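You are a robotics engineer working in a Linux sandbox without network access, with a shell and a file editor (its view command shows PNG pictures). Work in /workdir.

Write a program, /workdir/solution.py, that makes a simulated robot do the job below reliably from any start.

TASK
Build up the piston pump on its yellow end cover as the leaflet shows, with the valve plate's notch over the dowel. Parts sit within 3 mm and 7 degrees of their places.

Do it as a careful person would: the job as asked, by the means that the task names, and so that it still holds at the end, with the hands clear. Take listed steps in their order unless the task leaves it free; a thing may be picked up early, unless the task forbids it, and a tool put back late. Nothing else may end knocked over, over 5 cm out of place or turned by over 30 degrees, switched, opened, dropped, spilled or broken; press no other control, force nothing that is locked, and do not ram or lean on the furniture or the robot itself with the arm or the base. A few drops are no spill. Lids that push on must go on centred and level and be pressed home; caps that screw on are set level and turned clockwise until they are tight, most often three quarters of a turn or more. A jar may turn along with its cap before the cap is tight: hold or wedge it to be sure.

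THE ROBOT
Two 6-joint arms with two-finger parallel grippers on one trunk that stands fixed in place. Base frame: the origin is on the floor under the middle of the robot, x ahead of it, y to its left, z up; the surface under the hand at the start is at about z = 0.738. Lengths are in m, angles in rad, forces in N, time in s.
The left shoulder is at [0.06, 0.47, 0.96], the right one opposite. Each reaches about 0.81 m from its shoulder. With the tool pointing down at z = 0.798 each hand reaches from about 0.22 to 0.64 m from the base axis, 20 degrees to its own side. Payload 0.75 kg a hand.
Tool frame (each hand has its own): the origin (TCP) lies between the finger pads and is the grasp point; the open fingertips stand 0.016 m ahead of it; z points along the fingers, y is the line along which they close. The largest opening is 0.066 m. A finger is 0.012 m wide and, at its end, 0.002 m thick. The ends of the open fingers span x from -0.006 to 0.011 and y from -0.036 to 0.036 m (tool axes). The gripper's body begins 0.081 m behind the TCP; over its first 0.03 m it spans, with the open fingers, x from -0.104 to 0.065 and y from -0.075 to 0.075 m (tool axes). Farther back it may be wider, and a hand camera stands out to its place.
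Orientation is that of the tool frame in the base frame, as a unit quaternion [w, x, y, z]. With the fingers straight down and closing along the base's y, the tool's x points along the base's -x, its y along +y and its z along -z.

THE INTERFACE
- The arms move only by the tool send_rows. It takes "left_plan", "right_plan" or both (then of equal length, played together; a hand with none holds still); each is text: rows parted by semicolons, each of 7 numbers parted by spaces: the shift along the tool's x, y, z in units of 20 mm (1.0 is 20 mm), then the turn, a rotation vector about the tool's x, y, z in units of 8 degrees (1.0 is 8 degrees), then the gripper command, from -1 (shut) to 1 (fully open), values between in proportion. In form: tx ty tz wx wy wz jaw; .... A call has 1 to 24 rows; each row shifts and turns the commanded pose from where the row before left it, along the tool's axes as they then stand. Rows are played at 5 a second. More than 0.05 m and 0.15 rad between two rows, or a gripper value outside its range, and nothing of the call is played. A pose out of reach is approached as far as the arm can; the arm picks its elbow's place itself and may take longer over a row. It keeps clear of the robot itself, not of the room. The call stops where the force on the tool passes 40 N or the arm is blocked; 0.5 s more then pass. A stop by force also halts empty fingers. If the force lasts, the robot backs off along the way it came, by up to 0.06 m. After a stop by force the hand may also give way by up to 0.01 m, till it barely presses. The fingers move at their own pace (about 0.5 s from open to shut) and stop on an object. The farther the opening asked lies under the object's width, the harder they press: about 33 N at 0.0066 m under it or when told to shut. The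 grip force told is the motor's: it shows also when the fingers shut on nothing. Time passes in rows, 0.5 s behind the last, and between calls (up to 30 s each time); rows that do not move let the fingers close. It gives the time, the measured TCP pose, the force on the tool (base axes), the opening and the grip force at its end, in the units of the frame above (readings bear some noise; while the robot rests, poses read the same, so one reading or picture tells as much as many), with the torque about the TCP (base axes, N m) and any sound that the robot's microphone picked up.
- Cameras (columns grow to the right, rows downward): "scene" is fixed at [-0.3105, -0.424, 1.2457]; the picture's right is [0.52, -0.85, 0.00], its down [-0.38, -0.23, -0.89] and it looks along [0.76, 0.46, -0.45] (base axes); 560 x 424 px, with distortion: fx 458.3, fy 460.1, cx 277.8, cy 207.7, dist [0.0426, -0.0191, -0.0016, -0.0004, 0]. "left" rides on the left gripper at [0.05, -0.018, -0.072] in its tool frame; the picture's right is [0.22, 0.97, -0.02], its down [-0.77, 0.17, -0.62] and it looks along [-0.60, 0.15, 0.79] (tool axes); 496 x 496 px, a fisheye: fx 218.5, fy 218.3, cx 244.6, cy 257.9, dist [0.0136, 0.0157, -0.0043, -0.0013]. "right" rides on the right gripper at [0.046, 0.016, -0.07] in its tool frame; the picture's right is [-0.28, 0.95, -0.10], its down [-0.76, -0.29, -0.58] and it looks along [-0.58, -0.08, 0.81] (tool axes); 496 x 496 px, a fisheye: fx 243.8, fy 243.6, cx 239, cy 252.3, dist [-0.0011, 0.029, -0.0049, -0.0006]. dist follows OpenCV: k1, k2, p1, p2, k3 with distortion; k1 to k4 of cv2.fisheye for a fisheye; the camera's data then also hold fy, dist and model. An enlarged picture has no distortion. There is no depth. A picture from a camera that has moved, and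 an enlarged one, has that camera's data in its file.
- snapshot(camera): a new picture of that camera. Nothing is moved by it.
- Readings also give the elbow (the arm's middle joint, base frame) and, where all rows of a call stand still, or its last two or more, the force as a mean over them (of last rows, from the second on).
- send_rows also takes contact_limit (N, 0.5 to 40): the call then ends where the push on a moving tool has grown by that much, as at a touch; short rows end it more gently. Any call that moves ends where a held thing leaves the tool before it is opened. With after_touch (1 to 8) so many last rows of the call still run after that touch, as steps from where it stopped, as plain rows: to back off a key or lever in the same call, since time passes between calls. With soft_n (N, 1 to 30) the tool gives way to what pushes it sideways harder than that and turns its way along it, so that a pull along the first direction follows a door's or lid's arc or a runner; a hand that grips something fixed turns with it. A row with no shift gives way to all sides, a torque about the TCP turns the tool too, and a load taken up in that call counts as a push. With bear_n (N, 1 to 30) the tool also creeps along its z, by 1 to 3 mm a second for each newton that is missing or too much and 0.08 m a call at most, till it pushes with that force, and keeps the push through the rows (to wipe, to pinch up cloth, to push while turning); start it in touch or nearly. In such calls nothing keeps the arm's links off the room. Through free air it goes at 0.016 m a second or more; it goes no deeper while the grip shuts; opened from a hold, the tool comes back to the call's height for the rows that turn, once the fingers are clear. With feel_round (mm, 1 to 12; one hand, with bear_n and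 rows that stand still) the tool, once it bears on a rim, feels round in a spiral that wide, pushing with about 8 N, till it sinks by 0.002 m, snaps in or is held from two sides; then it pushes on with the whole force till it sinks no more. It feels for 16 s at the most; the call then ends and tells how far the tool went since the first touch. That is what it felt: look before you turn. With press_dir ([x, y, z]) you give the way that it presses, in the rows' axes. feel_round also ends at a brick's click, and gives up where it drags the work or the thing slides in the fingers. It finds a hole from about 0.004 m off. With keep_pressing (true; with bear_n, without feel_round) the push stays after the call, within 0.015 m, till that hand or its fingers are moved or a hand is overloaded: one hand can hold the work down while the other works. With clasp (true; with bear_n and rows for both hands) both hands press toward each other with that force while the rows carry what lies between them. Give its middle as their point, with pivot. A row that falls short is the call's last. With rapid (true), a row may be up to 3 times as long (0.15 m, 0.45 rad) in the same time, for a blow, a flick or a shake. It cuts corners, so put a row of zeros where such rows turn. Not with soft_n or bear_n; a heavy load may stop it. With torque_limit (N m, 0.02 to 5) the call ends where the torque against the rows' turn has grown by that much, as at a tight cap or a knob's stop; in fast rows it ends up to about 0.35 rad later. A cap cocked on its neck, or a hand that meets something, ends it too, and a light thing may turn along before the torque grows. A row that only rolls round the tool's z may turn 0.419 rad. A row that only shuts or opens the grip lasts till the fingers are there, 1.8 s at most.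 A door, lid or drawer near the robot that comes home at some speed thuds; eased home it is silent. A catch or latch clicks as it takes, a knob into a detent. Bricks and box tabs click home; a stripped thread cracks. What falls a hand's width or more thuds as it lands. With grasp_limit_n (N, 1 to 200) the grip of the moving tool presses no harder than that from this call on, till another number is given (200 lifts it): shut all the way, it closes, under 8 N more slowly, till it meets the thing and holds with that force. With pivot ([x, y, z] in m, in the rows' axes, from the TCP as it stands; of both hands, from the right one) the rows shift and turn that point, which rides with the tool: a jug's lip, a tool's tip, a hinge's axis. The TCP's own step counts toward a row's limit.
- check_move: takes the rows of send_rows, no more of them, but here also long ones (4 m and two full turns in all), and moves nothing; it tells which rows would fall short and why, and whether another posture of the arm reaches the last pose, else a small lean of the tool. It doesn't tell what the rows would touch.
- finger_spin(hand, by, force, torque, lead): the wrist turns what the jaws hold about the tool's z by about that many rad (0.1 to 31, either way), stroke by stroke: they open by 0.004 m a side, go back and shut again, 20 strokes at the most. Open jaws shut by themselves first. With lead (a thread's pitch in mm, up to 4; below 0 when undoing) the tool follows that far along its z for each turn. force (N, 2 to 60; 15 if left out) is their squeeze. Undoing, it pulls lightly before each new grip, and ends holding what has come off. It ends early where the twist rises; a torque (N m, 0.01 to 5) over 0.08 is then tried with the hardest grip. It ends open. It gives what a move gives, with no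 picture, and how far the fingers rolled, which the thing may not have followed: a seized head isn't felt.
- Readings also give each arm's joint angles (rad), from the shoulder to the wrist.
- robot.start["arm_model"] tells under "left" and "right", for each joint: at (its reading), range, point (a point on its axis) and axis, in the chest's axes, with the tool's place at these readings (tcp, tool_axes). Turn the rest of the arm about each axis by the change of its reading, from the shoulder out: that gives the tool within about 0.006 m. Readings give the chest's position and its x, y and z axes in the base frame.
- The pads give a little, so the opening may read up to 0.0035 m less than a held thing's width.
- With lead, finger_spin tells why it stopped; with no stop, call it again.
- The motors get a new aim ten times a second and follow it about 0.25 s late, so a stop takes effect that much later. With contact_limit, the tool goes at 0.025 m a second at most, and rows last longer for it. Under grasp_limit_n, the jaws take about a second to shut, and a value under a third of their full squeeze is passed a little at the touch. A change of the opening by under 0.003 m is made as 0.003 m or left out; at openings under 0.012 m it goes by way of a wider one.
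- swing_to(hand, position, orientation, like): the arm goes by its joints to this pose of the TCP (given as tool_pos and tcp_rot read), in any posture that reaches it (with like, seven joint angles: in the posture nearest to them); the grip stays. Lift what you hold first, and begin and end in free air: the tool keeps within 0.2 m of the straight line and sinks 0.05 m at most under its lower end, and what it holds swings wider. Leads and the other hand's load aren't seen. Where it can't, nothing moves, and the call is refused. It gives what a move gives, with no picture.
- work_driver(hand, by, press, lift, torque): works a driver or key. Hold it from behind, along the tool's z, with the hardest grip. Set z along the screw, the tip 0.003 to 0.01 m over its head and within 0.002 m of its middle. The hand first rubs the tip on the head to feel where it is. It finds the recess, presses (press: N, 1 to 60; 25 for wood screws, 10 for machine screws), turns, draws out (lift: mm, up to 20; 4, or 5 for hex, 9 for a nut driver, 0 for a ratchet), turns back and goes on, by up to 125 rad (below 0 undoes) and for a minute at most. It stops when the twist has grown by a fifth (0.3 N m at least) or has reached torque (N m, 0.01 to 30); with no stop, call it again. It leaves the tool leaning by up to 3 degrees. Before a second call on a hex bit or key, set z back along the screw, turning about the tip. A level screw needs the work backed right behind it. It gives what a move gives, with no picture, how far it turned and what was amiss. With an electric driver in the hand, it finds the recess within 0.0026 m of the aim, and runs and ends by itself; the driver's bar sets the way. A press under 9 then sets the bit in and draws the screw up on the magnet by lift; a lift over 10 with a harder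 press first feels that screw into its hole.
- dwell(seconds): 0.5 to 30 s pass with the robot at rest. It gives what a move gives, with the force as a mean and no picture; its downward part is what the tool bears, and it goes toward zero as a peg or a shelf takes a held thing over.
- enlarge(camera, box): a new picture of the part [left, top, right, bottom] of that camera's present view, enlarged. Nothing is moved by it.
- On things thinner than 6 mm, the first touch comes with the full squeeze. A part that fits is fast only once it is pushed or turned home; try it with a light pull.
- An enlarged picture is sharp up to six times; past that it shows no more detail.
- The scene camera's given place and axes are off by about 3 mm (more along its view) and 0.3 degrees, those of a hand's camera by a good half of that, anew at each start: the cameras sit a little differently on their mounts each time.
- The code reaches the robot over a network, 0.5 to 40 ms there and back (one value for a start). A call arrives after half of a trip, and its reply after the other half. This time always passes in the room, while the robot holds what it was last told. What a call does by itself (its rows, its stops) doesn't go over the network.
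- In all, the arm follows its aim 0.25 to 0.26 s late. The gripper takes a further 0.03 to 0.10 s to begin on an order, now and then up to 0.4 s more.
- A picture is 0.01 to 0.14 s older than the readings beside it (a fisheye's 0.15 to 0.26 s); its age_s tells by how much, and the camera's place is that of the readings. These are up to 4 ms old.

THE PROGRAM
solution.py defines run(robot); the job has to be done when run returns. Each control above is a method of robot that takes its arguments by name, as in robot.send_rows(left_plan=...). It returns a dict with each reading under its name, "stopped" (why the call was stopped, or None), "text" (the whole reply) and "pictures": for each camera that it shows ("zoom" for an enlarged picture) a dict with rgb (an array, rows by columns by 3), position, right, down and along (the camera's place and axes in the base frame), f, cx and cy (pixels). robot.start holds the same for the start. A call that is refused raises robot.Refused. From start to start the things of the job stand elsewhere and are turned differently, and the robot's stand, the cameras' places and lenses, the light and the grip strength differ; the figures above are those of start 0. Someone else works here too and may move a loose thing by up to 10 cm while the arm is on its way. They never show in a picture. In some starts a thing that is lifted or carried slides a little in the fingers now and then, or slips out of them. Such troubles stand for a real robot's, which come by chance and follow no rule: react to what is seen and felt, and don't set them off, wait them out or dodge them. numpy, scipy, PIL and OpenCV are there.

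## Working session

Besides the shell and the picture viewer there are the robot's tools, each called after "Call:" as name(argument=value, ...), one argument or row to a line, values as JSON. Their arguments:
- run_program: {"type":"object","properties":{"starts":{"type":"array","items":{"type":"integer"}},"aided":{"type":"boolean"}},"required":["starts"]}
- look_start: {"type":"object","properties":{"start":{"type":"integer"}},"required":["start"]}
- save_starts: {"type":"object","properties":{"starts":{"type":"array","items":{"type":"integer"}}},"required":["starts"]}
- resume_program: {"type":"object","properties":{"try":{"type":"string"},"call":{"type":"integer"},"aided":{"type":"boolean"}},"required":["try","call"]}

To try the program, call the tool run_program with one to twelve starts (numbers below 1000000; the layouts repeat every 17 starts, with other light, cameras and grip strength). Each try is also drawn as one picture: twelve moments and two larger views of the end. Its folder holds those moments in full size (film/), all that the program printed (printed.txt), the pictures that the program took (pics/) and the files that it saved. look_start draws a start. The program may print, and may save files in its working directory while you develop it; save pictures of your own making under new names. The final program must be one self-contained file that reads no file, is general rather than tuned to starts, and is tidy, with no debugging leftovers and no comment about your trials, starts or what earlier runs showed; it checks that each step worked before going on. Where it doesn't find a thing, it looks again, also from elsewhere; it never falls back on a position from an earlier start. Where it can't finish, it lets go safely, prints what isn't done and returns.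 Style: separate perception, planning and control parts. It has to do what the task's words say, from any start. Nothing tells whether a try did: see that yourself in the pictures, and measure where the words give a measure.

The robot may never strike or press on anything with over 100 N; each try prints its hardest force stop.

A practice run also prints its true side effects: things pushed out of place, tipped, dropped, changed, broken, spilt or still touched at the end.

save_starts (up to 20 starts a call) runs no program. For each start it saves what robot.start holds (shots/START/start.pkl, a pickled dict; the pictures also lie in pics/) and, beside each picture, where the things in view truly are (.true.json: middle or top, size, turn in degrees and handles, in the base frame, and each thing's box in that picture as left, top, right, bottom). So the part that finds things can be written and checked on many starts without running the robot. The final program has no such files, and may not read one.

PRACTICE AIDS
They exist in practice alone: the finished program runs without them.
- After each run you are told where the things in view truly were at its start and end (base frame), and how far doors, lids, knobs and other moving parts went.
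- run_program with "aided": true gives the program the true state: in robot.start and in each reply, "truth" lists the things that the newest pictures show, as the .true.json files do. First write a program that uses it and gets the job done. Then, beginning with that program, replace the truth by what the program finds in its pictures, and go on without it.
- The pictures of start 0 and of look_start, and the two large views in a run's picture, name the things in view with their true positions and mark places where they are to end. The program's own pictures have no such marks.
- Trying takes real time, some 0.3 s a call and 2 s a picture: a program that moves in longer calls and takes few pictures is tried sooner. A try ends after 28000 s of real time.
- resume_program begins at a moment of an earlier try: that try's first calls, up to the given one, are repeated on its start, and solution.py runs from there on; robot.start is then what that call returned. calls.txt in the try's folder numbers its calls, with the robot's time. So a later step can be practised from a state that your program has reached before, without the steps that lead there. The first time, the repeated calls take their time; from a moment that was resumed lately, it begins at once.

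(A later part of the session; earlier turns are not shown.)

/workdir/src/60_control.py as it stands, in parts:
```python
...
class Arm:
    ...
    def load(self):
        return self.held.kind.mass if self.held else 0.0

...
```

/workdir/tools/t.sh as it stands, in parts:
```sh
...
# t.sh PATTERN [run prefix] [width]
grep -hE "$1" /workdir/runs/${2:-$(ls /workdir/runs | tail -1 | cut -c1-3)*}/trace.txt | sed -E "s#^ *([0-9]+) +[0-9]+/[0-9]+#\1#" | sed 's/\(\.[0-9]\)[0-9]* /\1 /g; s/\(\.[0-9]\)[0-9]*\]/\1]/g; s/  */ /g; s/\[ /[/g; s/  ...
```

Call:
run_program(
  starts=[231,232,233,234,235,236,237,238,242,243,247,248],
)

```text
start 231: the program ran to its end; ended at 1364 s after 1240 calls; force stops 0; side effects: none; picture: runs/065_start231/film.png
truly, at the start (base frame, m): valve plate middle [0.421, 0.117, 0.768], turned -126.0 degrees; cylinder barrel middle [0.51, 0.175, 0.777], turned -136.0 degrees; barrel spring middle [0.26, 0.115, 0.752], turned 5.0 degrees; ball guide middle [0.485, 0.323, 0.763], turned -91.0 degrees; retainer plate middle [0.394, 0.201, 0.766], turned 88.0 degrees; drive shaft middle [0.483, -0.364, 0.815], turned 89.0 degrees; thrust plate middle [0.368, 0.285, 0.769], turned 46.0 degrees; pump piston middle [0.322, -0.054, 0.773], turned -8.0 degrees; pump piston middle [0.334, -0.238, 0.773], turned -27.0 degrees; pump piston middle [0.333, -0.352, 0.773], turned 163.0 degrees; pump piston middle [0.478, -0.458, 0.773], turned 119.0 degrees; pump piston middle [0.523, -0.142, 0.773], turned -19.0 degrees; pump piston middle [0.427, -0.188, 0.773], turned -143.0 degrees; pump piston middle [0.615, -0.281, 0.773], turned -168.0 degrees; pump end cover middle [0.466, -0.056, 0.765], turned -72.0 degrees; piston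 block middle [0.45, -0.305, 0.761], turned -82.0 degrees
truly, at the end (base frame, m): valve plate middle [0.466, -0.057, 0.782], turned -77.0 degrees; cylinder barrel middle [0.466, -0.057, 0.808], turned -71.0 degrees; barrel spring middle [0.465, -0.058, 0.836], turned 79.0 degrees; ball guide middle [0.465, -0.057, 0.849], turned -45.0 degrees; retainer plate middle [0.465, -0.057, 0.852], turned 135.0 degrees; drive shaft middle [0.466, -0.057, 0.821], turned 94.0 degrees; thrust plate middle [0.466, -0.057, 0.865], turned 35.0 degrees; pump piston middle [0.446, -0.055, 0.832], turned -122.0 degrees; pump piston middle [0.455, -0.041, 0.833], turned 12.0 degrees; pump piston middle [0.452, -0.071, 0.832], turned 105.0 degrees; pump piston middle [0.468, -0.077, 0.832], turned -4.0 degrees; pump piston middle [0.472, -0.039, 0.832], turned 5.0 degrees; pump piston middle [0.482, -0.067, 0.833], turned -43.0 degrees; piston block middle [0.45, -0.305, 0.761], turned -82.0 degrees; parts board middle [0.439, 0.216, 0.756], turned -73.0 degrees; pump end cover middle [0.466, -0.056, 0.765], turned -73.0 degrees
The pump is built up.

start 232: the program ran to its end; ended at 1361 s after 1235 calls; force stops 0; side effects: none; picture: runs/065_start232/film.png
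truly, at the start (base frame, m): valve plate middle [0.352, 0.124, 0.768], turned -170.0 degrees; cylinder barrel middle [0.577, 0.126, 0.768], turned 85.0 degrees; barrel spring middle [0.553, 0.224, 0.752], turned -180.0 degrees; ball guide middle [0.32, 0.017, 0.754], turned -100.0 degrees; retainer plate middle [0.339, 0.211, 0.767], turned -70.0 degrees; drive shaft middle [0.397, -0.289, 0.815], turned 139.0 degrees; thrust plate middle [0.323, 0.298, 0.769], turned 137.0 degrees; pump piston middle [0.375, -0.087, 0.774], turned 31.0 degrees; pump piston middle [0.354, -0.201, 0.778], turned 149.0 degrees; pump piston middle [0.443, -0.352, 0.774], turned -116.0 degrees; pump piston middle [0.559, -0.412, 0.774], turned 162.0 degrees; pump piston middle [0.573, -0.029, 0.774], turned -28.0 degrees; pump piston middle [0.637, -0.079, 0.774], turned -142.0 degrees; pump piston middle [0.6, -0.185, 0.774], turned -67.0 degrees; piston block middle [0.377, -0.224, 0.761], turned -95.0 degrees; parts board middle [0.385, 0.219, 0.757], turned -81.0 degrees
truly, at the end (base frame, m): valve plate middle [0.474, -0.04, 0.782], turned -91.0 degrees; cylinder barrel middle [0.474, -0.041, 0.808], turned 116.0 degrees; barrel spring middle [0.474, -0.04, 0.836], turned -164.0 degrees; ball guide middle [0.474, -0.04, 0.85], turned -73.0 degrees; retainer plate middle [0.474, -0.041, 0.853], turned 13.0 degrees; drive shaft middle [0.474, -0.04, 0.821], turned 74.0 degrees; thrust plate middle [0.474, -0.04, 0.866], turned 130.0 degrees; pump piston middle [0.47, -0.022, 0.833], turned 114.0 degrees; pump piston middle [0.456, -0.032, 0.833], turned 96.0 degrees; pump piston middle [0.47, -0.06, 0.833], turned -15.0 degrees; pump piston middle [0.457, -0.049, 0.833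], turned -152.0 degrees; pump piston middle [0.486, -0.056, 0.833], turned -8.0 degrees; parts board middle [0.385, 0.219, 0.757], turned -81.0 degrees; piston block middle [0.378, -0.223, 0.761], turned -95.0 degrees; pump end cover middle [0.474, -0.04, 0.766], turned -90.0 degrees
The pump is built up.

start 233: the program ran to its end; ended at 1383 s after 1245 calls; force stops 0; side effects: none; picture: runs/065_start233/film.png
truly, at the start (base frame, m): valve plate middle [0.494, 0.344, 0.759], turned 134.0 degrees; cylinder barrel middle [0.351, -0.022, 0.759], turned 12.0 degrees; barrel spring middle [0.581, 0.144, 0.752], turned 172.0 degrees; ball guide middle [0.351, 0.229, 0.745], turned -80.0 degrees; retainer plate middle [0.519, 0.17, 0.757], turned 98.0 degrees; drive shaft middle [0.506, -0.372, 0.806], turned -135.0 degrees; thrust plate middle [0.507, 0.257, 0.76], turned -68.0 degrees; pump piston middle [0.342, -0.105, 0.764], turned 109.0 degrees; pump piston middle [0.401, -0.105, 0.764], turned -124.0 degrees; pump piston middle [0.453, -0.332, 0.768], turned -39.0 degrees; pump piston middle [0.383, -0.337, 0.764], turned -147.0 degrees; pump piston middle [0.58, -0.082, 0.764], turned 161.0 degrees; pump piston middle [0.559, -0.147, 0.764], turned 10.0 degrees; pump piston middle [0.503, -0.33, 0.768], turned -29.0 degrees; pump end cover middle [0.501, -0.009, 0.756], turned -91.0 degrees; piston block middle [0.477, -0.31, 0.752], turned -87.0 degrees
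truly, at the end (base frame, m): valve plate middle [0.501, -0.008, 0.773], turned -92.0 degrees; cylinder barrel middle [0.5, -0.009, 0.799], turned 12.0 degrees; barrel spring middle [0.5, -0.008, 0.827], turned -126.0 degrees; ball guide middle [0.5, -0.009, 0.841], turned -3.0 degrees; retainer plate middle [0.5, -0.008, 0.843], turned 167.0 degrees; drive shaft middle [0.501, -0.009, 0.812], turned -122.0 degrees; thrust plate middle [0.501, -0.009, 0.856], turned -107.0 degrees; pump piston middle [0.512, 0.006, 0.824], turned 17.0 degrees; pump piston middle [0.483, -0.017, 0.824], turned -66.0 degrees; pump piston middle [0.483, 0.0, 0.824], turned 128.0 degrees; pump piston middle [0.52, -0.009, 0.824], turned -95.0 degrees; pump piston middle [0.512, -0.024, 0.824], turned 67.0 degrees; pump piston middle [0.496, -0.028, 0.823], turned -20.0 degrees; piston block middle [0.48, -0.311, 0.752], turned -86.0 degrees; parts board middle [0.55, 0.267, 0.747], turned -82.0 degrees
Trying again: the retainer plate sits tight on its spigot
The pump is built up.

start 234: the program ran to its end; ended at 1689 s after 1542 calls; force stops 0; side effects: none; picture: runs/065_start234/film.png
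truly, at the start (base frame, m): valve plate middle [0.358, 0.211, 0.771], turned -28.0 degrees; cylinder barrel middle [0.306, 0.039, 0.771], turned -32.0 degrees; barrel spring middle [0.604, 0.124, 0.755], turned 81.0 degrees; ball guide middle [0.403, 0.125, 0.757], turned 173.0 degrees; retainer plate middle [0.367, 0.3, 0.77], turned -122.0 degrees; drive shaft middle [0.381, -0.288, 0.818], turned 109.0 degrees; thrust plate middle [0.378, 0.386, 0.772], turned 157.0 degrees; pump piston middle [0.286, -0.173, 0.777], turned -104.0 degrees; pump piston middle [0.343, -0.198, 0.781], turned 12.0 degrees; pump piston middle [0.262, -0.21, 0.777], turned 33.0 degrees; pump piston middle [0.303, -0.367, 0.777], turned -36.0 degrees; pump piston middle [0.532, -0.12, 0.777], turned 140.0 degrees; pump piston middle [0.393, -0.205, 0.781], turned 135.0 degrees; pump piston middle [0.523, -0.259, 0.777], turned 53.0 degrees; parts board middle [0.415, 0.293, 0.76], turned -97.0 degrees; pump end cover middle [0.436, 0.018, 0.768], turned -100.0 degrees
truly, at the end (base frame, m): valve plate middle [0.436, 0.017, 0.785], turned -101.0 degrees; cylinder barrel middle [0.437, 0.017, 0.811], turned 55.0 degrees; barrel spring middle [0.437, 0.017, 0.839], turned 113.0 degrees; ball guide middle [0.437, 0.017, 0.853], turned -160.0 degrees; retainer plate middle [0.437, 0.016, 0.855], turned -99.0 degrees; drive shaft middle [0.436, 0.017, 0.824], turned 84.0 degrees; thrust plate middle [0.436, 0.018, 0.868], turned 121.0 degrees; pump piston middle [0.435, 0.036, 0.836], turned 71.0 degrees; pump piston middle [0.418, 0.011, 0.836], turned -57.0 degrees; pump piston middle [0.421, 0.028, 0.836], turned -116.0 degrees; pump piston middle [0.429, -0.002, 0.836], turned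 -74.0 degrees; pump piston middle [0.451, 0.029, 0.836], turned -106.0 degrees; pump piston middle [0.456, 0.013, 0.836], turned 128.0 degrees; parts board middle [0.416, 0.293, 0.76], turned -97.0 degrees; piston block middle [0.369, -0.221, 0.764], turned -99.0 degrees
Trying again: the drive shaft is no longer where it was
Trying again: the cylinder barrel is no longer where it was
The pump is built up.

start 235: the program ran to its end; ended at 1346 s after 1283 calls; force stops 0; side effects: none; picture: runs/065_start235/film.png
truly, at the start (base frame, m): valve plate middle [0.354, 0.099, 0.753], turned 105.0 degrees; cylinder barrel middle [0.332, -0.113, 0.753], turned -101.0 degrees; barrel spring middle [0.415, 0.127, 0.746], turned 5.0 degrees; ball guide middle [0.591, 0.284, 0.739], turned 67.0 degrees; retainer plate middle [0.359, 0.186, 0.751], turned 82.0 degrees; drive shaft middle [0.486, -0.352, 0.8], turned -131.0 degrees; thrust plate middle [0.365, 0.275, 0.754], turned 46.0 degrees; pump piston middle [0.328, -0.242, 0.758], turned 97.0 degrees; pump piston middle [0.329, -0.334, 0.758], turned 79.0 degrees; pump piston middle [0.351, -0.287, 0.758], turned 5.0 degrees; pump piston middle [0.345, -0.422, 0.758], turned -77.0 degrees; pump piston middle [0.415, -0.178, 0.758], turned -154.0 degrees; pump piston middle [0.537, -0.147, 0.758], turned 83.0 degrees; pump piston middle [0.562, -0.26, 0.758], turned -127.0 degrees; parts board middle [0.407, 0.184, 0.741], turned -93.0 degrees; pump end cover middle [0.482, -0.041, 0.75], turned -85.0 degrees
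truly, at the end (base frame, m): valve plate middle [0.482, -0.041, 0.767], turned -86.0 degrees; cylinder barrel middle [0.482, -0.041, 0.793], turned -83.0 degrees; barrel spring middle [0.482, -0.041, 0.821], turned 32.0 degrees; ball guide middle [0.482, -0.041, 0.835], turned 106.0 degrees; retainer plate middle [0.482, -0.041, 0.837], turned 174.0 degrees; drive shaft middle [0.482, -0.041, 0.806], turned -155.0 degrees; thrust plate middle [0.481, -0.042, 0.85], turned 49.0 degrees; pump piston middle [0.48, -0.06, 0.817], turned 84.0 degrees; pump piston middle [0.463, -0.035, 0.818], turned -19.0 degrees; pump piston middle [0.465, -0.051, 0.818], turned -35.0 degrees; pump piston middle [0.475, -0.023, 0.818], turned 157.0 degrees; pump piston middle [0.501, -0.038, 0.818], turned -53.0 degrees; pump piston middle [0.496, -0.055, 0.818], turned 150.0 degrees; pump piston middle [0.492, -0.024, 0.818], turned 41.0 degrees; piston block middle [0.468, -0.287, 0.746], turned -98.0 degrees; parts board middle [0.409, 0.184, 0.741], turned -93.0 degrees
The pump is built up.

start 236: the program ran to its end; ended at 1420 s after 1311 calls; force stops 0; side effects: none; picture: runs/065_start236/film.png
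truly, at the start (base frame, m): valve plate middle [0.345, 0.037, 0.765], turned -37.0 degrees; cylinder barrel middle [0.562, 0.061, 0.765], turned 4.0 degrees; barrel spring middle [0.315, 0.319, 0.749], turned 141.0 degrees; ball guide middle [0.534, 0.29, 0.751], turned 99.0 degrees; retainer plate middle [0.328, 0.123, 0.763], turned 94.0 degrees; drive shaft middle [0.571, -0.392, 0.812], turned -81.0 degrees; thrust plate middle [0.308, 0.209, 0.766], turned 122.0 degrees; pump piston middle [0.405, -0.116, 0.77], turned -150.0 degrees; pump piston middle [0.527, -0.183, 0.77], turned 6.0 degrees; pump piston middle [0.378, -0.276, 0.77], turned 66.0 degrees; pump piston middle [0.415, -0.36, 0.77], turned 171.0 degrees; pump piston middle [0.559, -0.188, 0.77], turned 105.0 degrees; pump piston middle [0.627, -0.246, 0.77], turned 64.0 degrees; pump piston middle [0.661, -0.19, 0.77], turned -154.0 degrees; parts board middle [0.374, 0.133, 0.753], turned -78.0 degrees; pump end cover middle [0.502, -0.083, 0.762], turned -66.0 degrees
truly, at the end (base frame, m): valve plate middle [0.501, -0.083, 0.779], turned -67.0 degrees; cylinder barrel middle [0.501, -0.082, 0.805], turned 89.0 degrees; barrel spring middle [0.5, -0.082, 0.833], turned -112.0 degrees; ball guide middle [0.501, -0.082, 0.846], turned 160.0 degrees; retainer plate middle [0.5, -0.081, 0.849], turned -168.0 degrees; drive shaft middle [0.501, -0.082, 0.818], turned -66.0 degrees; thrust plate middle [0.501, -0.082, 0.863], turned 137.0 degrees; pump piston middle [0.518, -0.073, 0.83], turned -33.0 degrees; pump piston middle [0.481, -0.081, 0.83], turned -55.0 degrees; pump piston middle [0.488, -0.066, 0.83], turned -59.0 degrees; pump piston middle [0.505, -0.063, 0.83], turned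 10.0 degrees; pump piston middle [0.488, -0.097, 0.83], turned 99.0 degrees; pump piston middle [0.518, -0.09, 0.83], turned -175.0 degrees; pump piston middle [0.505, -0.101, 0.829], turned -104.0 degrees; piston block middle [0.532, -0.338, 0.758], turned -75.0 degrees; parts board middle [0.373, 0.133, 0.753], turned -78.0 degrees
The pump is built up.

start 237: the program ran to its end; ended at 1518 s after 1367 calls; force stops 0; side effects: none; picture: runs/065_start237/film.png
truly, at the start (base frame, m): valve plate middle [0.423, 0.176, 0.755], turned 169.0 degrees; cylinder barrel middle [0.517, 0.299, 0.764], turned -1.0 degrees; barrel spring middle [0.686, 0.199, 0.739], turned 116.0 degrees; ball guide middle [0.423, -0.001, 0.741], turned 75.0 degrees; retainer plate middle [0.441, 0.09, 0.753], turned -77.0 degrees; drive shaft middle [0.614, -0.35, 0.802], turned 74.0 degrees; thrust plate middle [0.406, 0.262, 0.756], turned -1.0 degrees; pump piston middle [0.453, -0.236, 0.76], turned -79.0 degrees; pump piston middle [0.544, -0.281, 0.764], turned -9.0 degrees; pump piston middle [0.457, -0.337, 0.76], turned -145.0 degrees; pump piston middle [0.445, -0.44, 0.76], turned -77.0 degrees; pump piston middle [0.623, -0.038, 0.76], turned -154.0 degrees; pump piston middle [0.593, -0.268, 0.764], turned -6.0 degrees; pump piston middle [0.661, -0.185, 0.76], turned 21.0 degrees; parts board middle [0.47, 0.185, 0.743], turned -79.0 degrees; pump end cover middle [0.541, -0.049, 0.752], turned -76.0 degrees
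truly, at the end (base frame, m): valve plate middle [0.541, -0.048, 0.769], turned -77.0 degrees; cylinder barrel middle [0.541, -0.049, 0.795], turned -24.0 degrees; barrel spring middle [0.541, -0.049, 0.822], turned 150.0 degrees; ball guide middle [0.541, -0.049, 0.836], turned 143.0 degrees; retainer plate middle [0.541, -0.049, 0.839], turned -24.0 degrees; drive shaft middle [0.541, -0.049, 0.808], turned 30.0 degrees; thrust plate middle [0.54, -0.048, 0.852], turned 2.0 degrees; pump piston middle [0.526, -0.062, 0.819], turned -122.0 degrees; pump piston middle [0.532, -0.032, 0.82], turned -153.0 degrees; pump piston middle [0.522, -0.045, 0.819], turned 143.0 degrees; pump piston middle [0.56, -0.044, 0.82], turned 53.0 degrees; pump piston middle [0.557, -0.061, 0.819], turned -85.0 degrees; pump piston middle [0.549, -0.031, 0.82], turned 172.0 degrees; pump piston middle [0.542, -0.069, 0.819], turned 52.0 degrees; piston block middle [0.574, -0.295, 0.748], turned -77.0 degrees; parts board middle [0.47, 0.184, 0.743], turned -78.0 degrees
Trying again: the arm cannot go there
The pump is built up.

start 238: the program ran to its end; ended at 1583 s after 1358 calls; force stops 0; side effects: none; picture: runs/065_start238/film.png
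truly, at the start (base frame, m): valve plate middle [0.4, 0.194, 0.767], turned 22.0 degrees; cylinder barrel middle [0.671, 0.183, 0.767], turned -27.0 degrees; barrel spring middle [0.501, 0.265, 0.76], turned 157.0 degrees; ball guide middle [0.595, 0.38, 0.753], turned 25.0 degrees; retainer plate middle [0.38, 0.108, 0.766], turned 76.0 degrees; drive shaft middle [0.417, -0.388, 0.814], turned -79.0 degrees; thrust plate middle [0.421, 0.279, 0.768], turned -1.0 degrees; pump piston middle [0.282, -0.06, 0.773], turned -112.0 degrees; pump piston middle [0.252, -0.28, 0.773], turned -88.0 degrees; pump piston middle [0.362, -0.353, 0.777], turned -48.0 degrees; pump piston middle [0.263, -0.355, 0.773], turned -37.0 degrees; pump piston middle [0.536, -0.181, 0.773], turned -76.0 degrees; pump piston middle [0.397, -0.164, 0.773], turned -95.0 degrees; pump piston middle [0.411, -0.347, 0.777], turned 35.0 degrees; parts board middle [0.447, 0.183, 0.756], turned -104.0 degrees; pump end cover middle [0.456, -0.071, 0.764], turned -120.0 degrees
truly, at the end (base frame, m): valve plate middle [0.455, -0.07, 0.781], turned -121.0 degrees; cylinder barrel middle [0.454, -0.07, 0.807], turned -16.0 degrees; barrel spring middle [0.455, -0.07, 0.835], turned 174.0 degrees; ball guide middle [0.454, -0.069, 0.849], turned 68.0 degrees; retainer plate middle [0.454, -0.069, 0.851], turned 137.0 degrees; drive shaft middle [0.454, -0.07, 0.82], turned -75.0 degrees; thrust plate middle [0.454, -0.07, 0.865], turned -7.0 degrees; pump piston middle [0.471, -0.079, 0.832], turned -62.0 degrees; pump piston middle [0.443, -0.053, 0.832], turned -168.0 degrees; pump piston middle [0.457, -0.089, 0.832], turned 4.0 degrees; pump piston middle [0.473, -0.062, 0.832],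 turned 18.0 degrees; pump piston middle [0.46, -0.051, 0.832], turned -132.0 degrees; piston block middle [0.387, -0.33, 0.76], turned -81.0 degrees; parts board middle [0.445, 0.182, 0.756], turned -104.0 degrees; pump end cover middle [0.455, -0.07, 0.764], turned -121.0 degrees
Trying again: the retainer plate sits tight on its spigot
The pump is built up.

start 242: the program ran to its end; ended at 1375 s after 1230 calls; force stops 0; side effects: none; picture: runs/065_start242/film.png
truly, at the start (base frame, m): valve plate middle [0.405, 0.115, 0.772], turned -148.0 degrees; cylinder barrel middle [0.519, 0.116, 0.781], turned 91.0 degrees; barrel spring middle [0.494, 0.43, 0.756], turned -161.0 degrees; ball guide middle [0.611, 0.325, 0.758], turned 29.0 degrees; retainer plate middle [0.405, 0.203, 0.77], turned -68.0 degrees; drive shaft middle [0.48, -0.335, 0.819], turned -79.0 degrees; thrust plate middle [0.402, 0.291, 0.773], turned -44.0 degrees; pump piston middle [0.329, -0.239, 0.777], turned 6.0 degrees; pump piston middle [0.377, -0.278, 0.777], turned -3.0 degrees; pump piston middle [0.355, -0.322, 0.777], turned -56.0 degrees; pump piston middle [0.382, -0.413, 0.777], turned 29.0 degrees; pump piston middle [0.439, -0.137, 0.777], turned -90.0 degrees; pump piston middle [0.56, -0.236, 0.777], turned 149.0 degrees; pump piston middle [0.48, -0.293, 0.781], turned 160.0 degrees; piston block middle [0.456, -0.272, 0.765], turned -91.0 degrees; pump end cover middle [0.484, -0.02, 0.769], turned -73.0 degrees
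truly, at the end (base frame, m): valve plate middle [0.484, -0.02, 0.786], turned -74.0 degrees; cylinder barrel middle [0.484, -0.021, 0.812], turned -175.0 degrees; barrel spring middle [0.484, -0.02, 0.84], turned -128.0 degrees; ball guide middle [0.484, -0.021, 0.854], turned 76.0 degrees; retainer plate middle [0.483, -0.021, 0.856], turned -21.0 degrees; drive shaft middle [0.484, -0.02, 0.825], turned -111.0 degrees; thrust plate middle [0.484, -0.021, 0.869], turned -44.0 degrees; pump piston middle [0.486, -0.04, 0.836], turned -2.0 degrees; pump piston middle [0.47, -0.034, 0.836], turned -41.0 degrees; pump piston middle [0.464, -0.018, 0.837], turned -115.0 degrees; pump piston middle [0.474, -0.004, 0.837], turned -75.0 degrees; pump piston middle [0.502, -0.015, 0.837], turned 36.0 degrees; pump piston middle [0.5, -0.031, 0.836], turned -75.0 degrees; pump piston middle [0.491, -0.002, 0.837], turned -5.0 degrees; piston block middle [0.456, -0.271, 0.765], turned -91.0 degrees; parts board middle [0.451, 0.204, 0.76], turned -89.0 degrees
The pump is built up.

start 243: the program ran to its end; ended at 1370 s after 1262 calls; force stops 0; side effects: none; picture: runs/065_start243/film.png
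truly, at the start (base frame, m): valve plate middle [0.325, 0.175, 0.758], turned -170.0 degrees; cylinder barrel middle [0.34, -0.086, 0.758], turned -158.0 degrees; barrel spring middle [0.569, 0.178, 0.742], turned -95.0 degrees; ball guide middle [0.386, 0.387, 0.753], turned -169.0 degrees; retainer plate middle [0.319, 0.264, 0.756], turned 117.0 degrees; drive shaft middle [0.534, -0.327, 0.805], turned -52.0 degrees; thrust plate middle [0.315, 0.351, 0.759], turned -155.0 degrees; pump piston middle [0.401, -0.271, 0.763], turned 53.0 degrees; pump piston middle [0.326, -0.292, 0.763], turned 10.0 degrees; pump piston middle [0.357, -0.329, 0.763], turned 136.0 degrees; pump piston middle [0.414, -0.375, 0.763], turned -3.0 degrees; pump piston middle [0.403, -0.148, 0.763], turned 180.0 degrees; pump piston middle [0.53, -0.243, 0.767], turned -157.0 degrees; pump piston middle [0.68, -0.278, 0.763], turned 122.0 degrees; parts board middle [0.368, 0.266, 0.746], turned -87.0 degrees; pump end cover middle [0.483, -0.006, 0.755], turned -80.0 degrees
truly, at the end (base frame, m): valve plate middle [0.483, -0.006, 0.772], turned -80.0 degrees; cylinder barrel middle [0.483, -0.007, 0.798], turned 179.0 degrees; barrel spring middle [0.483, -0.007, 0.825], turned -80.0 degrees; ball guide middle [0.483, -0.007, 0.839], turned 176.0 degrees; retainer plate middle [0.483, -0.007, 0.842], turned 178.0 degrees; drive shaft middle [0.483, -0.007, 0.811], turned -127.0 degrees; thrust plate middle [0.483, -0.007, 0.855], turned -158.0 degrees; pump piston middle [0.492, 0.01, 0.822], turned -168.0 degrees; pump piston middle [0.464, -0.003, 0.822], turned -81.0 degrees; pump piston middle [0.468, -0.019, 0.822], turned 113.0 degrees; pump piston middle [0.475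, 0.01, 0.822], turned -147.0 degrees; pump piston middle [0.502, -0.003, 0.822], turned -80.0 degrees; pump piston middle [0.498, -0.02, 0.822], turned -90.0 degrees; pump piston middle [0.483, -0.027, 0.822], turned 162.0 degrees; piston block middle [0.507, -0.266, 0.751], turned -88.0 degrees; parts board middle [0.368, 0.266, 0.746], turned -87.0 degrees
The pump is built up.

start 247: the program ran to its end; ended at 1634 s after 1414 calls; force stops 0; side effects: none; picture: runs/065_start247/film.png
truly, at the start (base frame, m): valve plate middle [0.439, 0.145, 0.763], turned 166.0 degrees; cylinder barrel middle [0.633, 0.245, 0.763], turned 88.0 degrees; barrel spring middle [0.337, 0.169, 0.747], turned 169.0 degrees; ball guide middle [0.512, 0.106, 0.758], turned 152.0 degrees; retainer plate middle [0.454, 0.232, 0.761], turned 69.0 degrees; drive shaft middle [0.375, -0.369, 0.81], turned -148.0 degrees; thrust plate middle [0.469, 0.318, 0.764], turned 117.0 degrees; pump piston middle [0.347, -0.051, 0.768], turned -46.0 degrees; pump piston middle [0.294, -0.116, 0.768], turned 174.0 degrees; pump piston middle [0.266, -0.354, 0.768], turned -142.0 degrees; pump piston middle [0.316, -0.435, 0.768], turned 62.0 degrees; pump piston middle [0.466, -0.203, 0.768], turned -172.0 degrees; pump piston middle [0.576, -0.306, 0.768], turned 136.0 degrees; pump piston middle [0.465, -0.252, 0.768], turned 68.0 degrees; parts board middle [0.501, 0.223, 0.751], turned -100.0 degrees; pump end cover middle [0.47, -0.038, 0.76], turned -105.0 degrees
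truly, at the end (base frame, m): valve plate middle [0.47, -0.038, 0.777], turned -106.0 degrees; cylinder barrel middle [0.47, -0.038, 0.803], turned 103.0 degrees; barrel spring middle [0.469, -0.038, 0.83], turned 141.0 degrees; ball guide middle [0.47, -0.038, 0.844], turned 177.0 degrees; retainer plate middle [0.47, -0.038, 0.847], turned 154.0 degrees; drive shaft middle [0.47, -0.038, 0.816], turned -169.0 degrees; thrust plate middle [0.47, -0.039, 0.86], turned 66.0 degrees; pump piston middle [0.489, -0.042, 0.827], turned 15.0 degrees; pump piston middle [0.455, -0.025, 0.827], turned 34.0 degrees; pump piston middle [0.462, -0.055, 0.827], turned 163.0 degrees; pump piston middle [0.451, -0.042, 0.827], turned -12.0 degrees; pump piston middle [0.486, -0.026, 0.827], turned -36.0 degrees; pump piston middle [0.478, -0.056, 0.827], turned -141.0 degrees; pump piston middle [0.47, -0.018, 0.827], turned -97.0 degrees; piston block middle [0.365, -0.302, 0.756], turned -103.0 degrees; parts board middle [0.502, 0.223, 0.751], turned -100.0 degrees
Trying again: the valve plate has not come to rest in its place
Trying again: the fingers do not get round the spring
Trying again: the fingers do not get round the spring
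Trying again: the fingers do not get round the spring
Trying again: the fingers do not get round the spring
The pump is built up.

start 248: the program ran to its end; ended at 1321 s after 1266 calls; force stops 0; side effects: none; picture: runs/065_start248/film.png
truly, at the start (base frame, m): valve plate middle [0.421, 0.117, 0.769], turned -126.0 degrees; cylinder barrel middle [0.51, 0.175, 0.778], turned -136.0 degrees; barrel spring middle [0.26, 0.115, 0.753], turned 5.0 degrees; ball guide middle [0.485, 0.323, 0.764], turned -91.0 degrees; retainer plate middle [0.394, 0.201, 0.767], turned 88.0 degrees; drive shaft middle [0.483, -0.364, 0.816], turned 89.0 degrees; thrust plate middle [0.368, 0.285, 0.77], turned 46.0 degrees; pump piston middle [0.322, -0.054, 0.774], turned -8.0 degrees; pump piston middle [0.334, -0.238, 0.774], turned -27.0 degrees; pump piston middle [0.333, -0.352, 0.774], turned 163.0 degrees; pump piston middle [0.478, -0.458, 0.774], turned 119.0 degrees; pump piston middle [0.523, -0.142, 0.774], turned -19.0 degrees; pump piston middle [0.427, -0.188, 0.774], turned -143.0 degrees; pump piston middle [0.615, -0.281, 0.774], turned -168.0 degrees; parts board middle [0.441, 0.215, 0.757], turned -73.0 degrees; pump end cover middle [0.466, -0.056, 0.766], turned -72.0 degrees
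truly, at the end (base frame, m): valve plate middle [0.466, -0.055, 0.783], turned -74.0 degrees; cylinder barrel middle [0.465, -0.056, 0.809], turned -71.0 degrees; barrel spring middle [0.465, -0.056, 0.837], turned 143.0 degrees; ball guide middle [0.465, -0.056, 0.851], turned 5.0 degrees; retainer plate middle [0.465, -0.056, 0.853], turned 134.0 degrees; drive shaft middle [0.465, -0.056, 0.822], turned 83.0 degrees; thrust plate middle [0.466, -0.057, 0.866], turned 33.0 degrees; pump piston middle [0.446, -0.054, 0.833], turned -133.0 degrees; pump piston middle [0.451, -0.07, 0.833], turned 133.0 degrees; pump piston middle [0.467, -0.076, 0.833], turned 166.0 degrees; pump piston middle [0.455, -0.04, 0.834], turned -141.0 degrees; pump piston middle [0.471, -0.038, 0.834], turned 31.0 degrees; pump piston middle [0.481, -0.067, 0.834], turned -45.0 degrees; piston block middle [0.448, -0.305, 0.762], turned -84.0 degrees; parts board middle [0.439, 0.216, 0.757], turned -73.0 degrees; pump end cover middle [0.466, -0.056, 0.766], turned -72.0 degrees
The pump is built up.
```

```bash
cd /workdir; for d in runs/065_*; do echo "== $d $(tr '\n' '|' < $d/printed.txt | cut -c1-400)"; grep -hE "SINK from|SHOVE|RUNOUT thrust" $d/trace.txt | cut -d' ' -f3- | uniq | cut -c1-110; done
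```

```text
== runs/065_start231 The pump is built up.|
SINK from [-0.27 -1.01  0.  ]
  SHOVE [ 0.72 -0.18  0.1 ] -> [ 0.72 -0.18  0.1 ]
RUNOUT thrust plate True [ 0.35 -0.56] shaft [ 0.15 -0.53] 0.55
== runs/065_start232 The pump is built up.|
SINK from [ 1.13 -1.66  0.  ]
  SHOVE [ 1.07 -0.77  0.61] -> [0.46 0.55 0.67]
RUNOUT thrust plate True [ 0.58 -0.54] shaft [ 0.26 -0.62] 0.67
== runs/065_start233 Trying again: the retainer plate sits tight on its spigot|The pump is built up.|
SINK from [-1.81  0.18  0.  ]
  SHOVE [0.13 0.15 0.22] -> [0.13 0.15 0.22]
RUNOUT thrust plate True [ 0.66 -0.14] shaft [-0.16 -0.06] 0.18
== runs/065_start234 Trying again: the drive shaft is no longer where it was|Trying again: the cylinder barrel is no longer where it was|The pump is built up.|
SINK from [ 1.05 -1.3   0.  ]
  SHOVE [0.09 0.28 0.11] -> [0.09 0.28 0.11]
RUNOUT thrust plate True [0.4  0.23] shaft [ 0.99 -0.2 ] 1.01
== runs/065_start235 The pump is built up.|
SINK from [-0.11  0.18  0.  ]
  SHOVE [-0.52 -0.51  0.8 ] -> [-0.52 -0.51  0.8 ]
RUNOUT thrust plate True [-0.62 -0.98] shaft [-0.41 -0.41] 0.57
== runs/065_start236 The pump is built up.|
SINK from [-1.08  1.94  0.  ]
  SHOVE [ 0.19 -0.11 -0.12] -> [ 0.19 -0.11 -0.12]
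RUNOUT thrust plate True [ 0.61 -0.5 ] shaft [0.09 0.3 ] 0.31
== runs/065_start237 Trying again: the arm cannot go there|The pump is built up.|
SINK from [ 0.45 -0.34  0.  ]
  SHOVE [-0.66  0.17 -1.66] -> [-0.66  0.17 -1.66]
RUNOUT thrust plate True [-0.16  0.34] shaft [0.18 0.32] 0.37
== runs/065_start238 Trying again: the retainer plate sits tight on its spigot|The pump is built up.|
SINK from [-1.84  1.34  0.  ]
  SHOVE [-0.64  0.46 -0.17] -> [-0.64  0.46 -0.17]
RUNOUT thrust plate True [-0.69 -0.41] shaft [-1.47  0.79] 1.67
== runs/065_start242 The pump is built up.|
SINK from [ 0.52 -0.9   0.  ]
  SHOVE [-1.16 -0.8   0.08] -> [ 0.56 -0.48 -0.54]
RUNOUT thrust plate True [ 0.74 -0.65] shaft [ 0.03 -0.48] 0.48
== runs/065_start243 The pump is built up.|
SINK from [ 1.43 -2.4   0.  ]
  SHOVE [ 0.09 -0.76  0.43] -> [ 0.09 -0.76  0.43]
RUNOUT thrust plate True [ 0.67 -1.11] shaft [ 0.39 -1.36] 1.42
== runs/065_start247 Trying again: the valve plate has not come to rest in its place|Trying again: the fingers do not get round the spring|Trying again: the fingers do not get round the spring|Trying again: the fingers do not get round the spring|Trying again: the fingers do not get round the spring|The pump is built up.|
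SINK from [ 1.48 -0.07  0.  ]
  SHOVE [ 0.14 -0.8   0.74] -> [ 0.14 -0.8   0.74]
RUNOUT thrust plate True [ 0.57 -0.76] shaft [ 0.73 -0.2 ] 0.76
== runs/065_start248 The pump is built up.|
SINK from [-0.43  0.27  0.  ]
  SHOVE [0.8  0.01 0.5 ] -> [0.8  0.01 0.5 ]
RUNOUT thrust plate True [ 0.61 -1.09] shaft [-0.05 -0.41] 0.41
```

```bash
cd /workdir; awk '/PICK spring/{f=1} /PICK ball/{f=0} f' runs/065_start247/trace.txt | sed -E "s#^ *([0-9]+) +[0-9]+/[0-9]+#\1#" | cut -c1-120 | grep -v "follow\|rec end\|fit . end" | head -120
```

```text
393 PICK spring [341.45 162.94 746.98] left lean 39 head -72 -> -66 cost 2.18 real 458 cpu 23
397     open 35.0 -> 35.0
399   fit l spring q0.98 [-1.53  0.    0.26] [ 0.19 -0.3   0.  ]
399   rec spring [339.55 164.01 746.91] 0.0 dz -0.1
400     open 35.0 -> 35.0
402   fit l spring q0.98 [-0.15  0.2  -0.41] [-0.07 -0.14  0.  ]
402   rec spring [339.32 164.33 746.7 ] 0.0 dz -0.2
403     step [-0.44  0.15  0.17] [-0.03 -0.4  -0.13] f 3.8
404     step [ 0.22 -0.42 -0.02] [-0.06 -0.43 -0.13] f 2.9
405     step [-0.58 -0.26 -0.63] [-0.21 -0.45 -0.01] f 3.1
405   APPROACH [-0.58 -0.26  0.37]
406     step [ 0.03 -0.56  0.57] [-0.25 -0.4   0.09] f 2.0
407     step [ 0.87 -0.3   3.53] [-0.23  0.03  0.53] f 15.7
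408     step [ 0.98 -0.23  3.81] [-0.09  0.22  0.33] f 16.2
409     step [ 0.82 -0.21  5.3 ] [-0.14  0.18  0.19] f 19.1
409   LOWER 4.3 f 3.1 -> 19.1
409 TROUBLE the fingers do not get round the spring
409 RECOVER
409 CHECKPOINT rk spring
413     open 66.0 -> 66.0
416 CHECKPOINT ck spring
416 PICK spring [339.32 164.33 746.7 ] left lean 39 head -73 -> -66 cost 2.22 real 485 cpu 24
419     open 35.0 -> 35.0
421   fit l spring q0.94 [ 0.05 -0.21  0.1 ] [ 0.21 -0.14  0.  ]
421   rec spring [339.32 164.06 746.79] 0.0 dz 0.0
422     open 35.0 -> 35.0
424   fit l spring q0.96 [-0.03  0.34 -0.21] [-0.06 -0.12  0.  ]
424   rec spring [339.25 164.45 746.69] 0.0 dz -0.1
425     step [-0.06 -1.04  0.42] [-0.12  0.05 -0.18] f 3.3
426     step [-0.48 -0.2  -0.37] [-0.19 -0.03  0.09] f 4.1
427     step [-0.47  0.24 -0.27] [-0.27 -0.12  0.03] f 3.6
428     step [ 0.07  0.21 -0.01] [-0.23 -0.15 -0.11] f 3.4
428   APPROACH [0.07 0.21 0.99]
429     step [-0.49  0.39  0.48] [-0.31 -0.14  0.  ] f 3.1
430     step [1.04 0.88 3.34] [-0.28  0.28  0.4 ] f 16.9
431     step [1.29 0.67 3.88] [-0.2   0.34  0.2 ] f 17.2
432     step [1.34 0.73 5.28] [-0.17  0.44  0.29] f 24.9
432   LOWER 4.3 f 3.4 -> 24.9
432 TROUBLE the fingers do not get round the spring
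432 RECOVER
432 CHECKPOINT rk spring
436     open 66.0 -> 66.0
439 CHECKPOINT ck spring
439 PICK spring [339.25 164.45 746.69] left lean 39 head -103 -> -66 cost 2.30 real 511 cpu 25
442     open 35.0 -> 35.0
444   fit l spring q0.95 [-1.11  0.03  0.19] [ 0.28 -0.24 -0.  ]
444   rec spring [338.24 164.55 746.77] 0.0 dz 0.1
445     open 35.0 -> 35.0
447   fit l spring q0.94 [-0.25 -0.09  0.29] [-0.06 -0.11  0.  ]
447   rec spring [338.08 164.54 746.86] 0.0 dz 0.2
448     step [1.03 0.01 0.54] [ 0.19 -0.13 -0.12] f 2.1
449     step [0.95 0.11 0.61] [ 0.16 -0.12 -0.12] f 2.3
450     step [0.74 0.5  0.06] [ 0.05 -0.22 -0.16] f 2.2
450   APPROACH [0.74 0.5  1.06]
451     step [-0.26 -0.39  0.01] [ 0.25 -0.29 -0.3 ] f 2.6
452     step [-0.58 -0.32  3.32] [ 0.04 -0.   -0.17] f 10.6
453     step [-0.39 -0.35  3.68] [-0.08  0.21 -0.08] f 12.5
454     step [-0.23 -0.36  5.13] [-0.14  0.36 -0.15] f 17.9
454   LOWER 4.1 f 2.2 -> 17.9
454 TROUBLE the fingers do not get round the spring
454 RECOVER
454 CHECKPOINT rk spring
458     open 66.0 -> 66.0
461 CHECKPOINT ck spring
461 PICK spring [338.08 164.54 746.86] left lean 39 head -103 -> -66 cost 2.23 real 536 cpu 26
464     open 35.0 -> 35.0
467   fit l spring q0.96 [ 0.07  0.08 -0.3 ] [ 0.22 -0.25 -0.  ]
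467   rec spring [338.23 164.68 746.75] 0.0 dz -0.2
468     open 35.0 -> 35.0
471   fit l spring q0.93 [ 0.11 -0.03 -0.18] [-0.06 -0.12  0.  ]
471   rec spring [338.36 164.75 746.7 ] 0.0 dz -0.1
472     step [-0.42 -0.72  2.08] [-0.06 -0.42 -0.65] f -4.0
473     step [ 0.42 -0.58  0.78] [ 0.18  0.17 -0.28] f 1.6
474     step [ 0.03 -0.02  0.26] [ 0.08  0.14 -0.17] f 2.8
475     step [ 0.04  0.04 -0.32] [-0.01  0.18 -0.36] f 3.0
475   APPROACH [0.04 0.04 0.68]
476     step [-0.36  0.26 -0.07] [-0.07  0.14 -0.39] f 2.4
477     step [-0.06  0.22  3.61] [-0.06  0.49 -0.31] f 11.5
478     step [0.42 0.49 5.15] [-0.18  0.83 -0.27] f 19.1
478   LOWER 4.2 f 3.0 -> 19.1
478 TROUBLE the fingers do not get round the spring
478 RECOVER
478 CHECKPOINT rk spring
482     open 66.0 -> 66.0
484 CHECKPOINT ck spring
484 PICK spring [338.36 164.75 746.7 ] left lean 39 head 47 -> -36 cost 2.37 real 562 cpu 27
486     open 35.0 -> 35.0
488   fit l spring q0.97 [3.03 1.58 0.84] [ 0.02 -0.23 -0.  ]
488   rec spring [340.91 165.55 746.73] 0.0 dz 0.5
489     open 35.0 -> 35.0
491   fit l spring q0.98 [-0.27  0.24  0.25] [ 0.02 -0.36 -0.  ]
491   rec spring [340.57 165.56 746.71] 0.0 dz 0.2
492     step [ 0.61  0.24 -1.11] [ 0.51 -0.06 -0.3 ] f 2.3
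493     step [-0.18 -0.5   0.59] [ 0.39 -0.13 -0.32] f 2.1
494     step [-0.92  0.18 -0.66] [ 0.53 -0.12 -0.29] f 1.2
494   APPROACH [-0.92  0.18  0.34]
495     step [-0.26 -0.64  1.24] [ 0.12 -0.24 -0.31] f 2.3
496     step [-0.47  0.27  2.06] [ 0.34 -0.06 -0.12] f 6.7
497     step [-0.37  0.19  2.94] [ 0.39 -0.01 -0.12] f 9.4
498     step [-0.18 -0.07  4.48] [ 0.49  0.27 -0.17] f 12.7
498   LOWER 3.0 f 1.2 -> 12.7
499     open 19.0 -> 20.8
500     open 0.0 -> 20.5
501     step [-0.49  0.54  0.84] [ 0.2  -0.13 -0.12] f -2.8
502     step [0.47 0.18 0.39] [ 0.23 -0.15 -0.11] f -3.4
507   fit l spring q0.94 [ 0.32 -0.38  0.33] [ 0.23 -0.95 -0.  ]
507   HELD spring True [-0.43  0.81 -0.35] [ 0.16  0.49 -0.3 ] tilt 0.9 M 0.05
509   fit l drive shaft q0.90 [-0.18 -0.09 -0.58] [-0.14 -0.04 -0.  ]
509   rec drive shaft [472.89 -44.45 874.56] -105.5 dz -0.2
512   fit l spring q0.87 [-0.1  -0.04  0.34] [0.01 0.2  0.  ]
512   HELD spring True [ 0.12 -0.13  0.1 ] [ 0.13 -0.05 -0.32] tilt 0.4 M 0.13
513     step [ 0.11  0.97 -0.54] [ 0.25 -0.54  0.1 ] f 0.4
514     step [0.23 0.08 0.08] [ 0.12 -0.52  0.2 ] f 0.6
515     step [ 0.78 -0.35  0.89] [ 0.16 -0.55  0.21] f 0.3
516     step [ 0.95 -0.12 -0.69] [ 0.11 -0.01  0.21] f 1.1
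516   APPROACH [ 0.95 -0.12  0.31]
517     step [ 0.63  0.59 -0.79] [0.07 0.18 0.07] f 1.2
518     step [ 0.82  0.59 -0.33] [ 0.29  0.22 -0.03] f 1.8
518   LOWER -0.3 f 1.1 -> 1.8
518 ENTER True
```

```bash
cd /workdir; grep -n -B14 -A8 "cannot go there" runs/065_start237/trace.txt | sed -E "s#^[0-9]+[-:] *([0-9]+) +[0-9]+/[0-9]+#\1#" | cut -c1-230
```

```text
493     bear r 4.0 758.7857093297174 [-0.69 -1.23 -1.2 ] 7.5
494   fit r retainer plate q0.99 [ 0.01 -0.9   0.87] [ 1.23 -5.1  -0.3 ]
494   HELD retainer plate True [-4.26  0.06 -3.08] [-0.13 -0.19 -1.23] tilt 0.3 M 0.75
495     bear r 4.0 759.4012944041173 [-0.51 -1.16 -0.56] 8.7
496   fit r retainer plate q0.98 [-0.08  0.06 -0.45] [ 0.06 -0.36 -0.06]
496   HELD retainer plate True [-0.33 -0.02 -0.18] [-0.22 -0.03  0.4 ] tilt 1.3 M 0.65
497     bear r 4.0 759.9326205158345 [-0.38 -1.11 -0.01] 9.9
498   fit r retainer plate q0.98 [-0.04  0.   -0.28] [-0.2  -0.13  0.18]
498   HELD retainer plate True [ 0.03 -0.24 -0.17] [-0.17 -0.01  0.22] tilt 2.0 M 0.67
499     bear r 4.0 760.3424447658626 [-0.34 -1.03  0.43] 10.3
500   fit r retainer plate q0.99 [-0.05 -0.09 -0.16] [ 0.45 -0.63 -0.09]
500   HELD retainer plate True [-0.59  0.3  -0.41] [-0.16 -0.06  0.08] tilt 2.1 M 0.58
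500 TROUBLE the retainer plate sits tight on its spigot
501 REPLY ["right hand out of reach, approached as far as the arm can: row 1 (row 1: the arm can't take that pose from this posture; short by 0.0 m and 0.052 rad)"]
501 TROUBLE the arm cannot go there
501 RECOVER
501 CHECKPOINT rk retainer plate
503 RESTATE right [ 3.77  4.44 20.29]
503     follow [435.1   83.05 850.91] [ 1.55  2.09 19.64]
505     follow [514.91 -40.67 914.65] [0.06 0.37 1.87]
505     open 66.0 -> 65.9
508   fit r end cover q1.00 [-0.43 -0.89  0.31] [ 0.1  -0.03  0.04]
508   rec end cover [537.5  -46.04 764.74] -76.5 dz -0.1
```

```bash
cd /workdir; cat tools/ck.py | head -30; python3 - <<'E'
import pickle,numpy as np
np.set_printoptions(precision=3,suppress=True,linewidth=200)
L=pickle.load(open('runs/065_start247/log.pkl','rb'))
S={e['call']:e for e in L['log'] if e['t']=='send'}
for a,b in ((406,407),(406,409),(429,430),(429,432),(451,454),(476,478),(495,498)):
    d=S[b]['ft']-S[a]['ft'];F,M=d[:3],d[3:]
    r=np.cross(F,M)/(F@F)
    T=S[b]['tool']
    print(b,'F',F,'M',M,'r base',r,'r tool',T[:3,:3].T@r,'tcp z',T[2,3],'axis',T[:3,2])
print(L['table'])
E
grep -n "def hand_points" -A28 src/*.py | cut -d- -f2- | cut -c1-150; grep -n "FINGER_END *=\|FINGER_END," src/*.py | head -3
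```

```text
from tools.lib import *
import tools.lib as _l
class _U(pickle.Unpickler):
    def persistent_load(s,n): return getattr(_l,n,None)
def ck(run,call=None):
    fs=sorted(glob.glob(f'/workdir/runs/{run}/ck_*.pkl'),key=lambda f:int(f.split('_')[-1][:-4]))
    return _U(open(fs[-1] if call is None else fs[0] if call==0 else f'/workdir/runs/{run}/ck_{call}.pkl','rb')).load()
407 F [-4.4  8.  13.7] M [ 0.08  0.35 -0.19] r base [-0.023  0.001 -0.008] r tool [-0.011  0.022  0.001] tcp z 0.7549312671550336 axis [ 0.186 -0.602 -0.777]
409 F [-9.7 12.7 17.1] M [-0.12  0.27 -0.17] r base [-0.012 -0.007 -0.002] r tool [0.001 0.014 0.003] tcp z 0.7549292559830738 axis [ 0.188 -0.603 -0.775]
430 F [-6.1  9.8 13.8] M [ 0.04  0.4  -0.17] r base [-0.022 -0.001 -0.009] r tool [-0.009  0.022  0.004] tcp z 0.7549029439051256 axis [ 0.185 -0.606 -0.774]
432 F [-8.6 13.8 21.8] M [ 0.09  0.55 -0.35] r base [-0.023 -0.001 -0.008] r tool [-0.009  0.022  0.003] tcp z 0.7548876023273535 axis [ 0.188 -0.607 -0.772]
454 F [-6.3  5.6 15.3] M [ 0.12 -0.01  0.2 ] r base [ 0.004  0.01  -0.002] r tool [-0.01  -0.002 -0.005] tcp z 0.7548146190728112 axis [-0.14  -0.619 -0.773]
478 F [-6.7  6.8 16.7] M [ 0.12 -0.18  0.24] r base [0.013 0.01  0.001] r tool [-0.009 -0.01  -0.009] tcp z 0.7546451363913685 axis [-0.143 -0.624 -0.768]
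498 F [-5.1  3.9 10.4] M [-0.11  0.06 -0.17] r base [-0.009 -0.013  0.001] r tool [-0.012  0.003 -0.011] tcp z 0.7535622477696949 axis [ 0.423  0.471 -0.774]
0.7348050400005738
src/50_planning.py:23:def hand_points(opening):
24-    """Points on the surface of the hand, in the tool frame."""
25-    backs = np.array([0, 2, 4, 7, 10, 14, 18, 24, 30, 38, 46, 56, 66, 76]) * MM
26-    sections = np.array([finger_section(back, opening, side) for back in backs for side in (-1, 1)])
27-    between = [share * sections + (1 - share) * sections[:, [1, 0, 3, 2]] for share in (1, 2 / 3)]
28-    return np.vstack([np.reshape(between, (-1, 3)), GRIPPER_BODY])
29-
30-
31-def hand_solids(tool):
32-    """A hand that stands wide open, as an obstacle for the other."""
33-    wrist = ((-35, 35), (-40, 40), (-240, -100))
34-    fingers = [(x, sorted(side * np.array(y)), z) for side in (-1, 1)
35-               for x, y, z in (((-6, 13), (29, 36), (-5, 16)), ((-30, 24), (29, 56), (-70, -5)))]
36-    solids = []
37-    for box in np.array([*GRIPPER_BOXES, wrist, *fingers]) * MM:
38-        size = box[:, 1] - box[:, 0]
39-        solids.append(Solid(tool @ upright([*box[:2].mean(1), box[2, 1]]), size[2], half=tuple(size[:2] / 2)))
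40-    return solids
41-
42-
43-def clearance(tool, points, solids):
44-    """The room left round points of the tool frame; less of it counts far from the fingertips."""
45-    placed = apply(tool, points)
46-    doubt = 0.03 * norm(points - FINGER_END * UP, axis=1)
47-    return min((solid.distances(placed) - doubt).min() for solid in solids)
48-
49-
50-def shortfall(margin, comfortable):
51-    """A cost that grows as a margin shrinks, and is endless once the margin is used up."""
src/10_geometry.py:211:FINGER_END = 0.016
src/74_handler.py:100:        arm.lift(max(pose[2, 3] - arm.tool[2, 3] + FINGER_END, station.depth) + 0.01, arm.hold[:3, 3])
```

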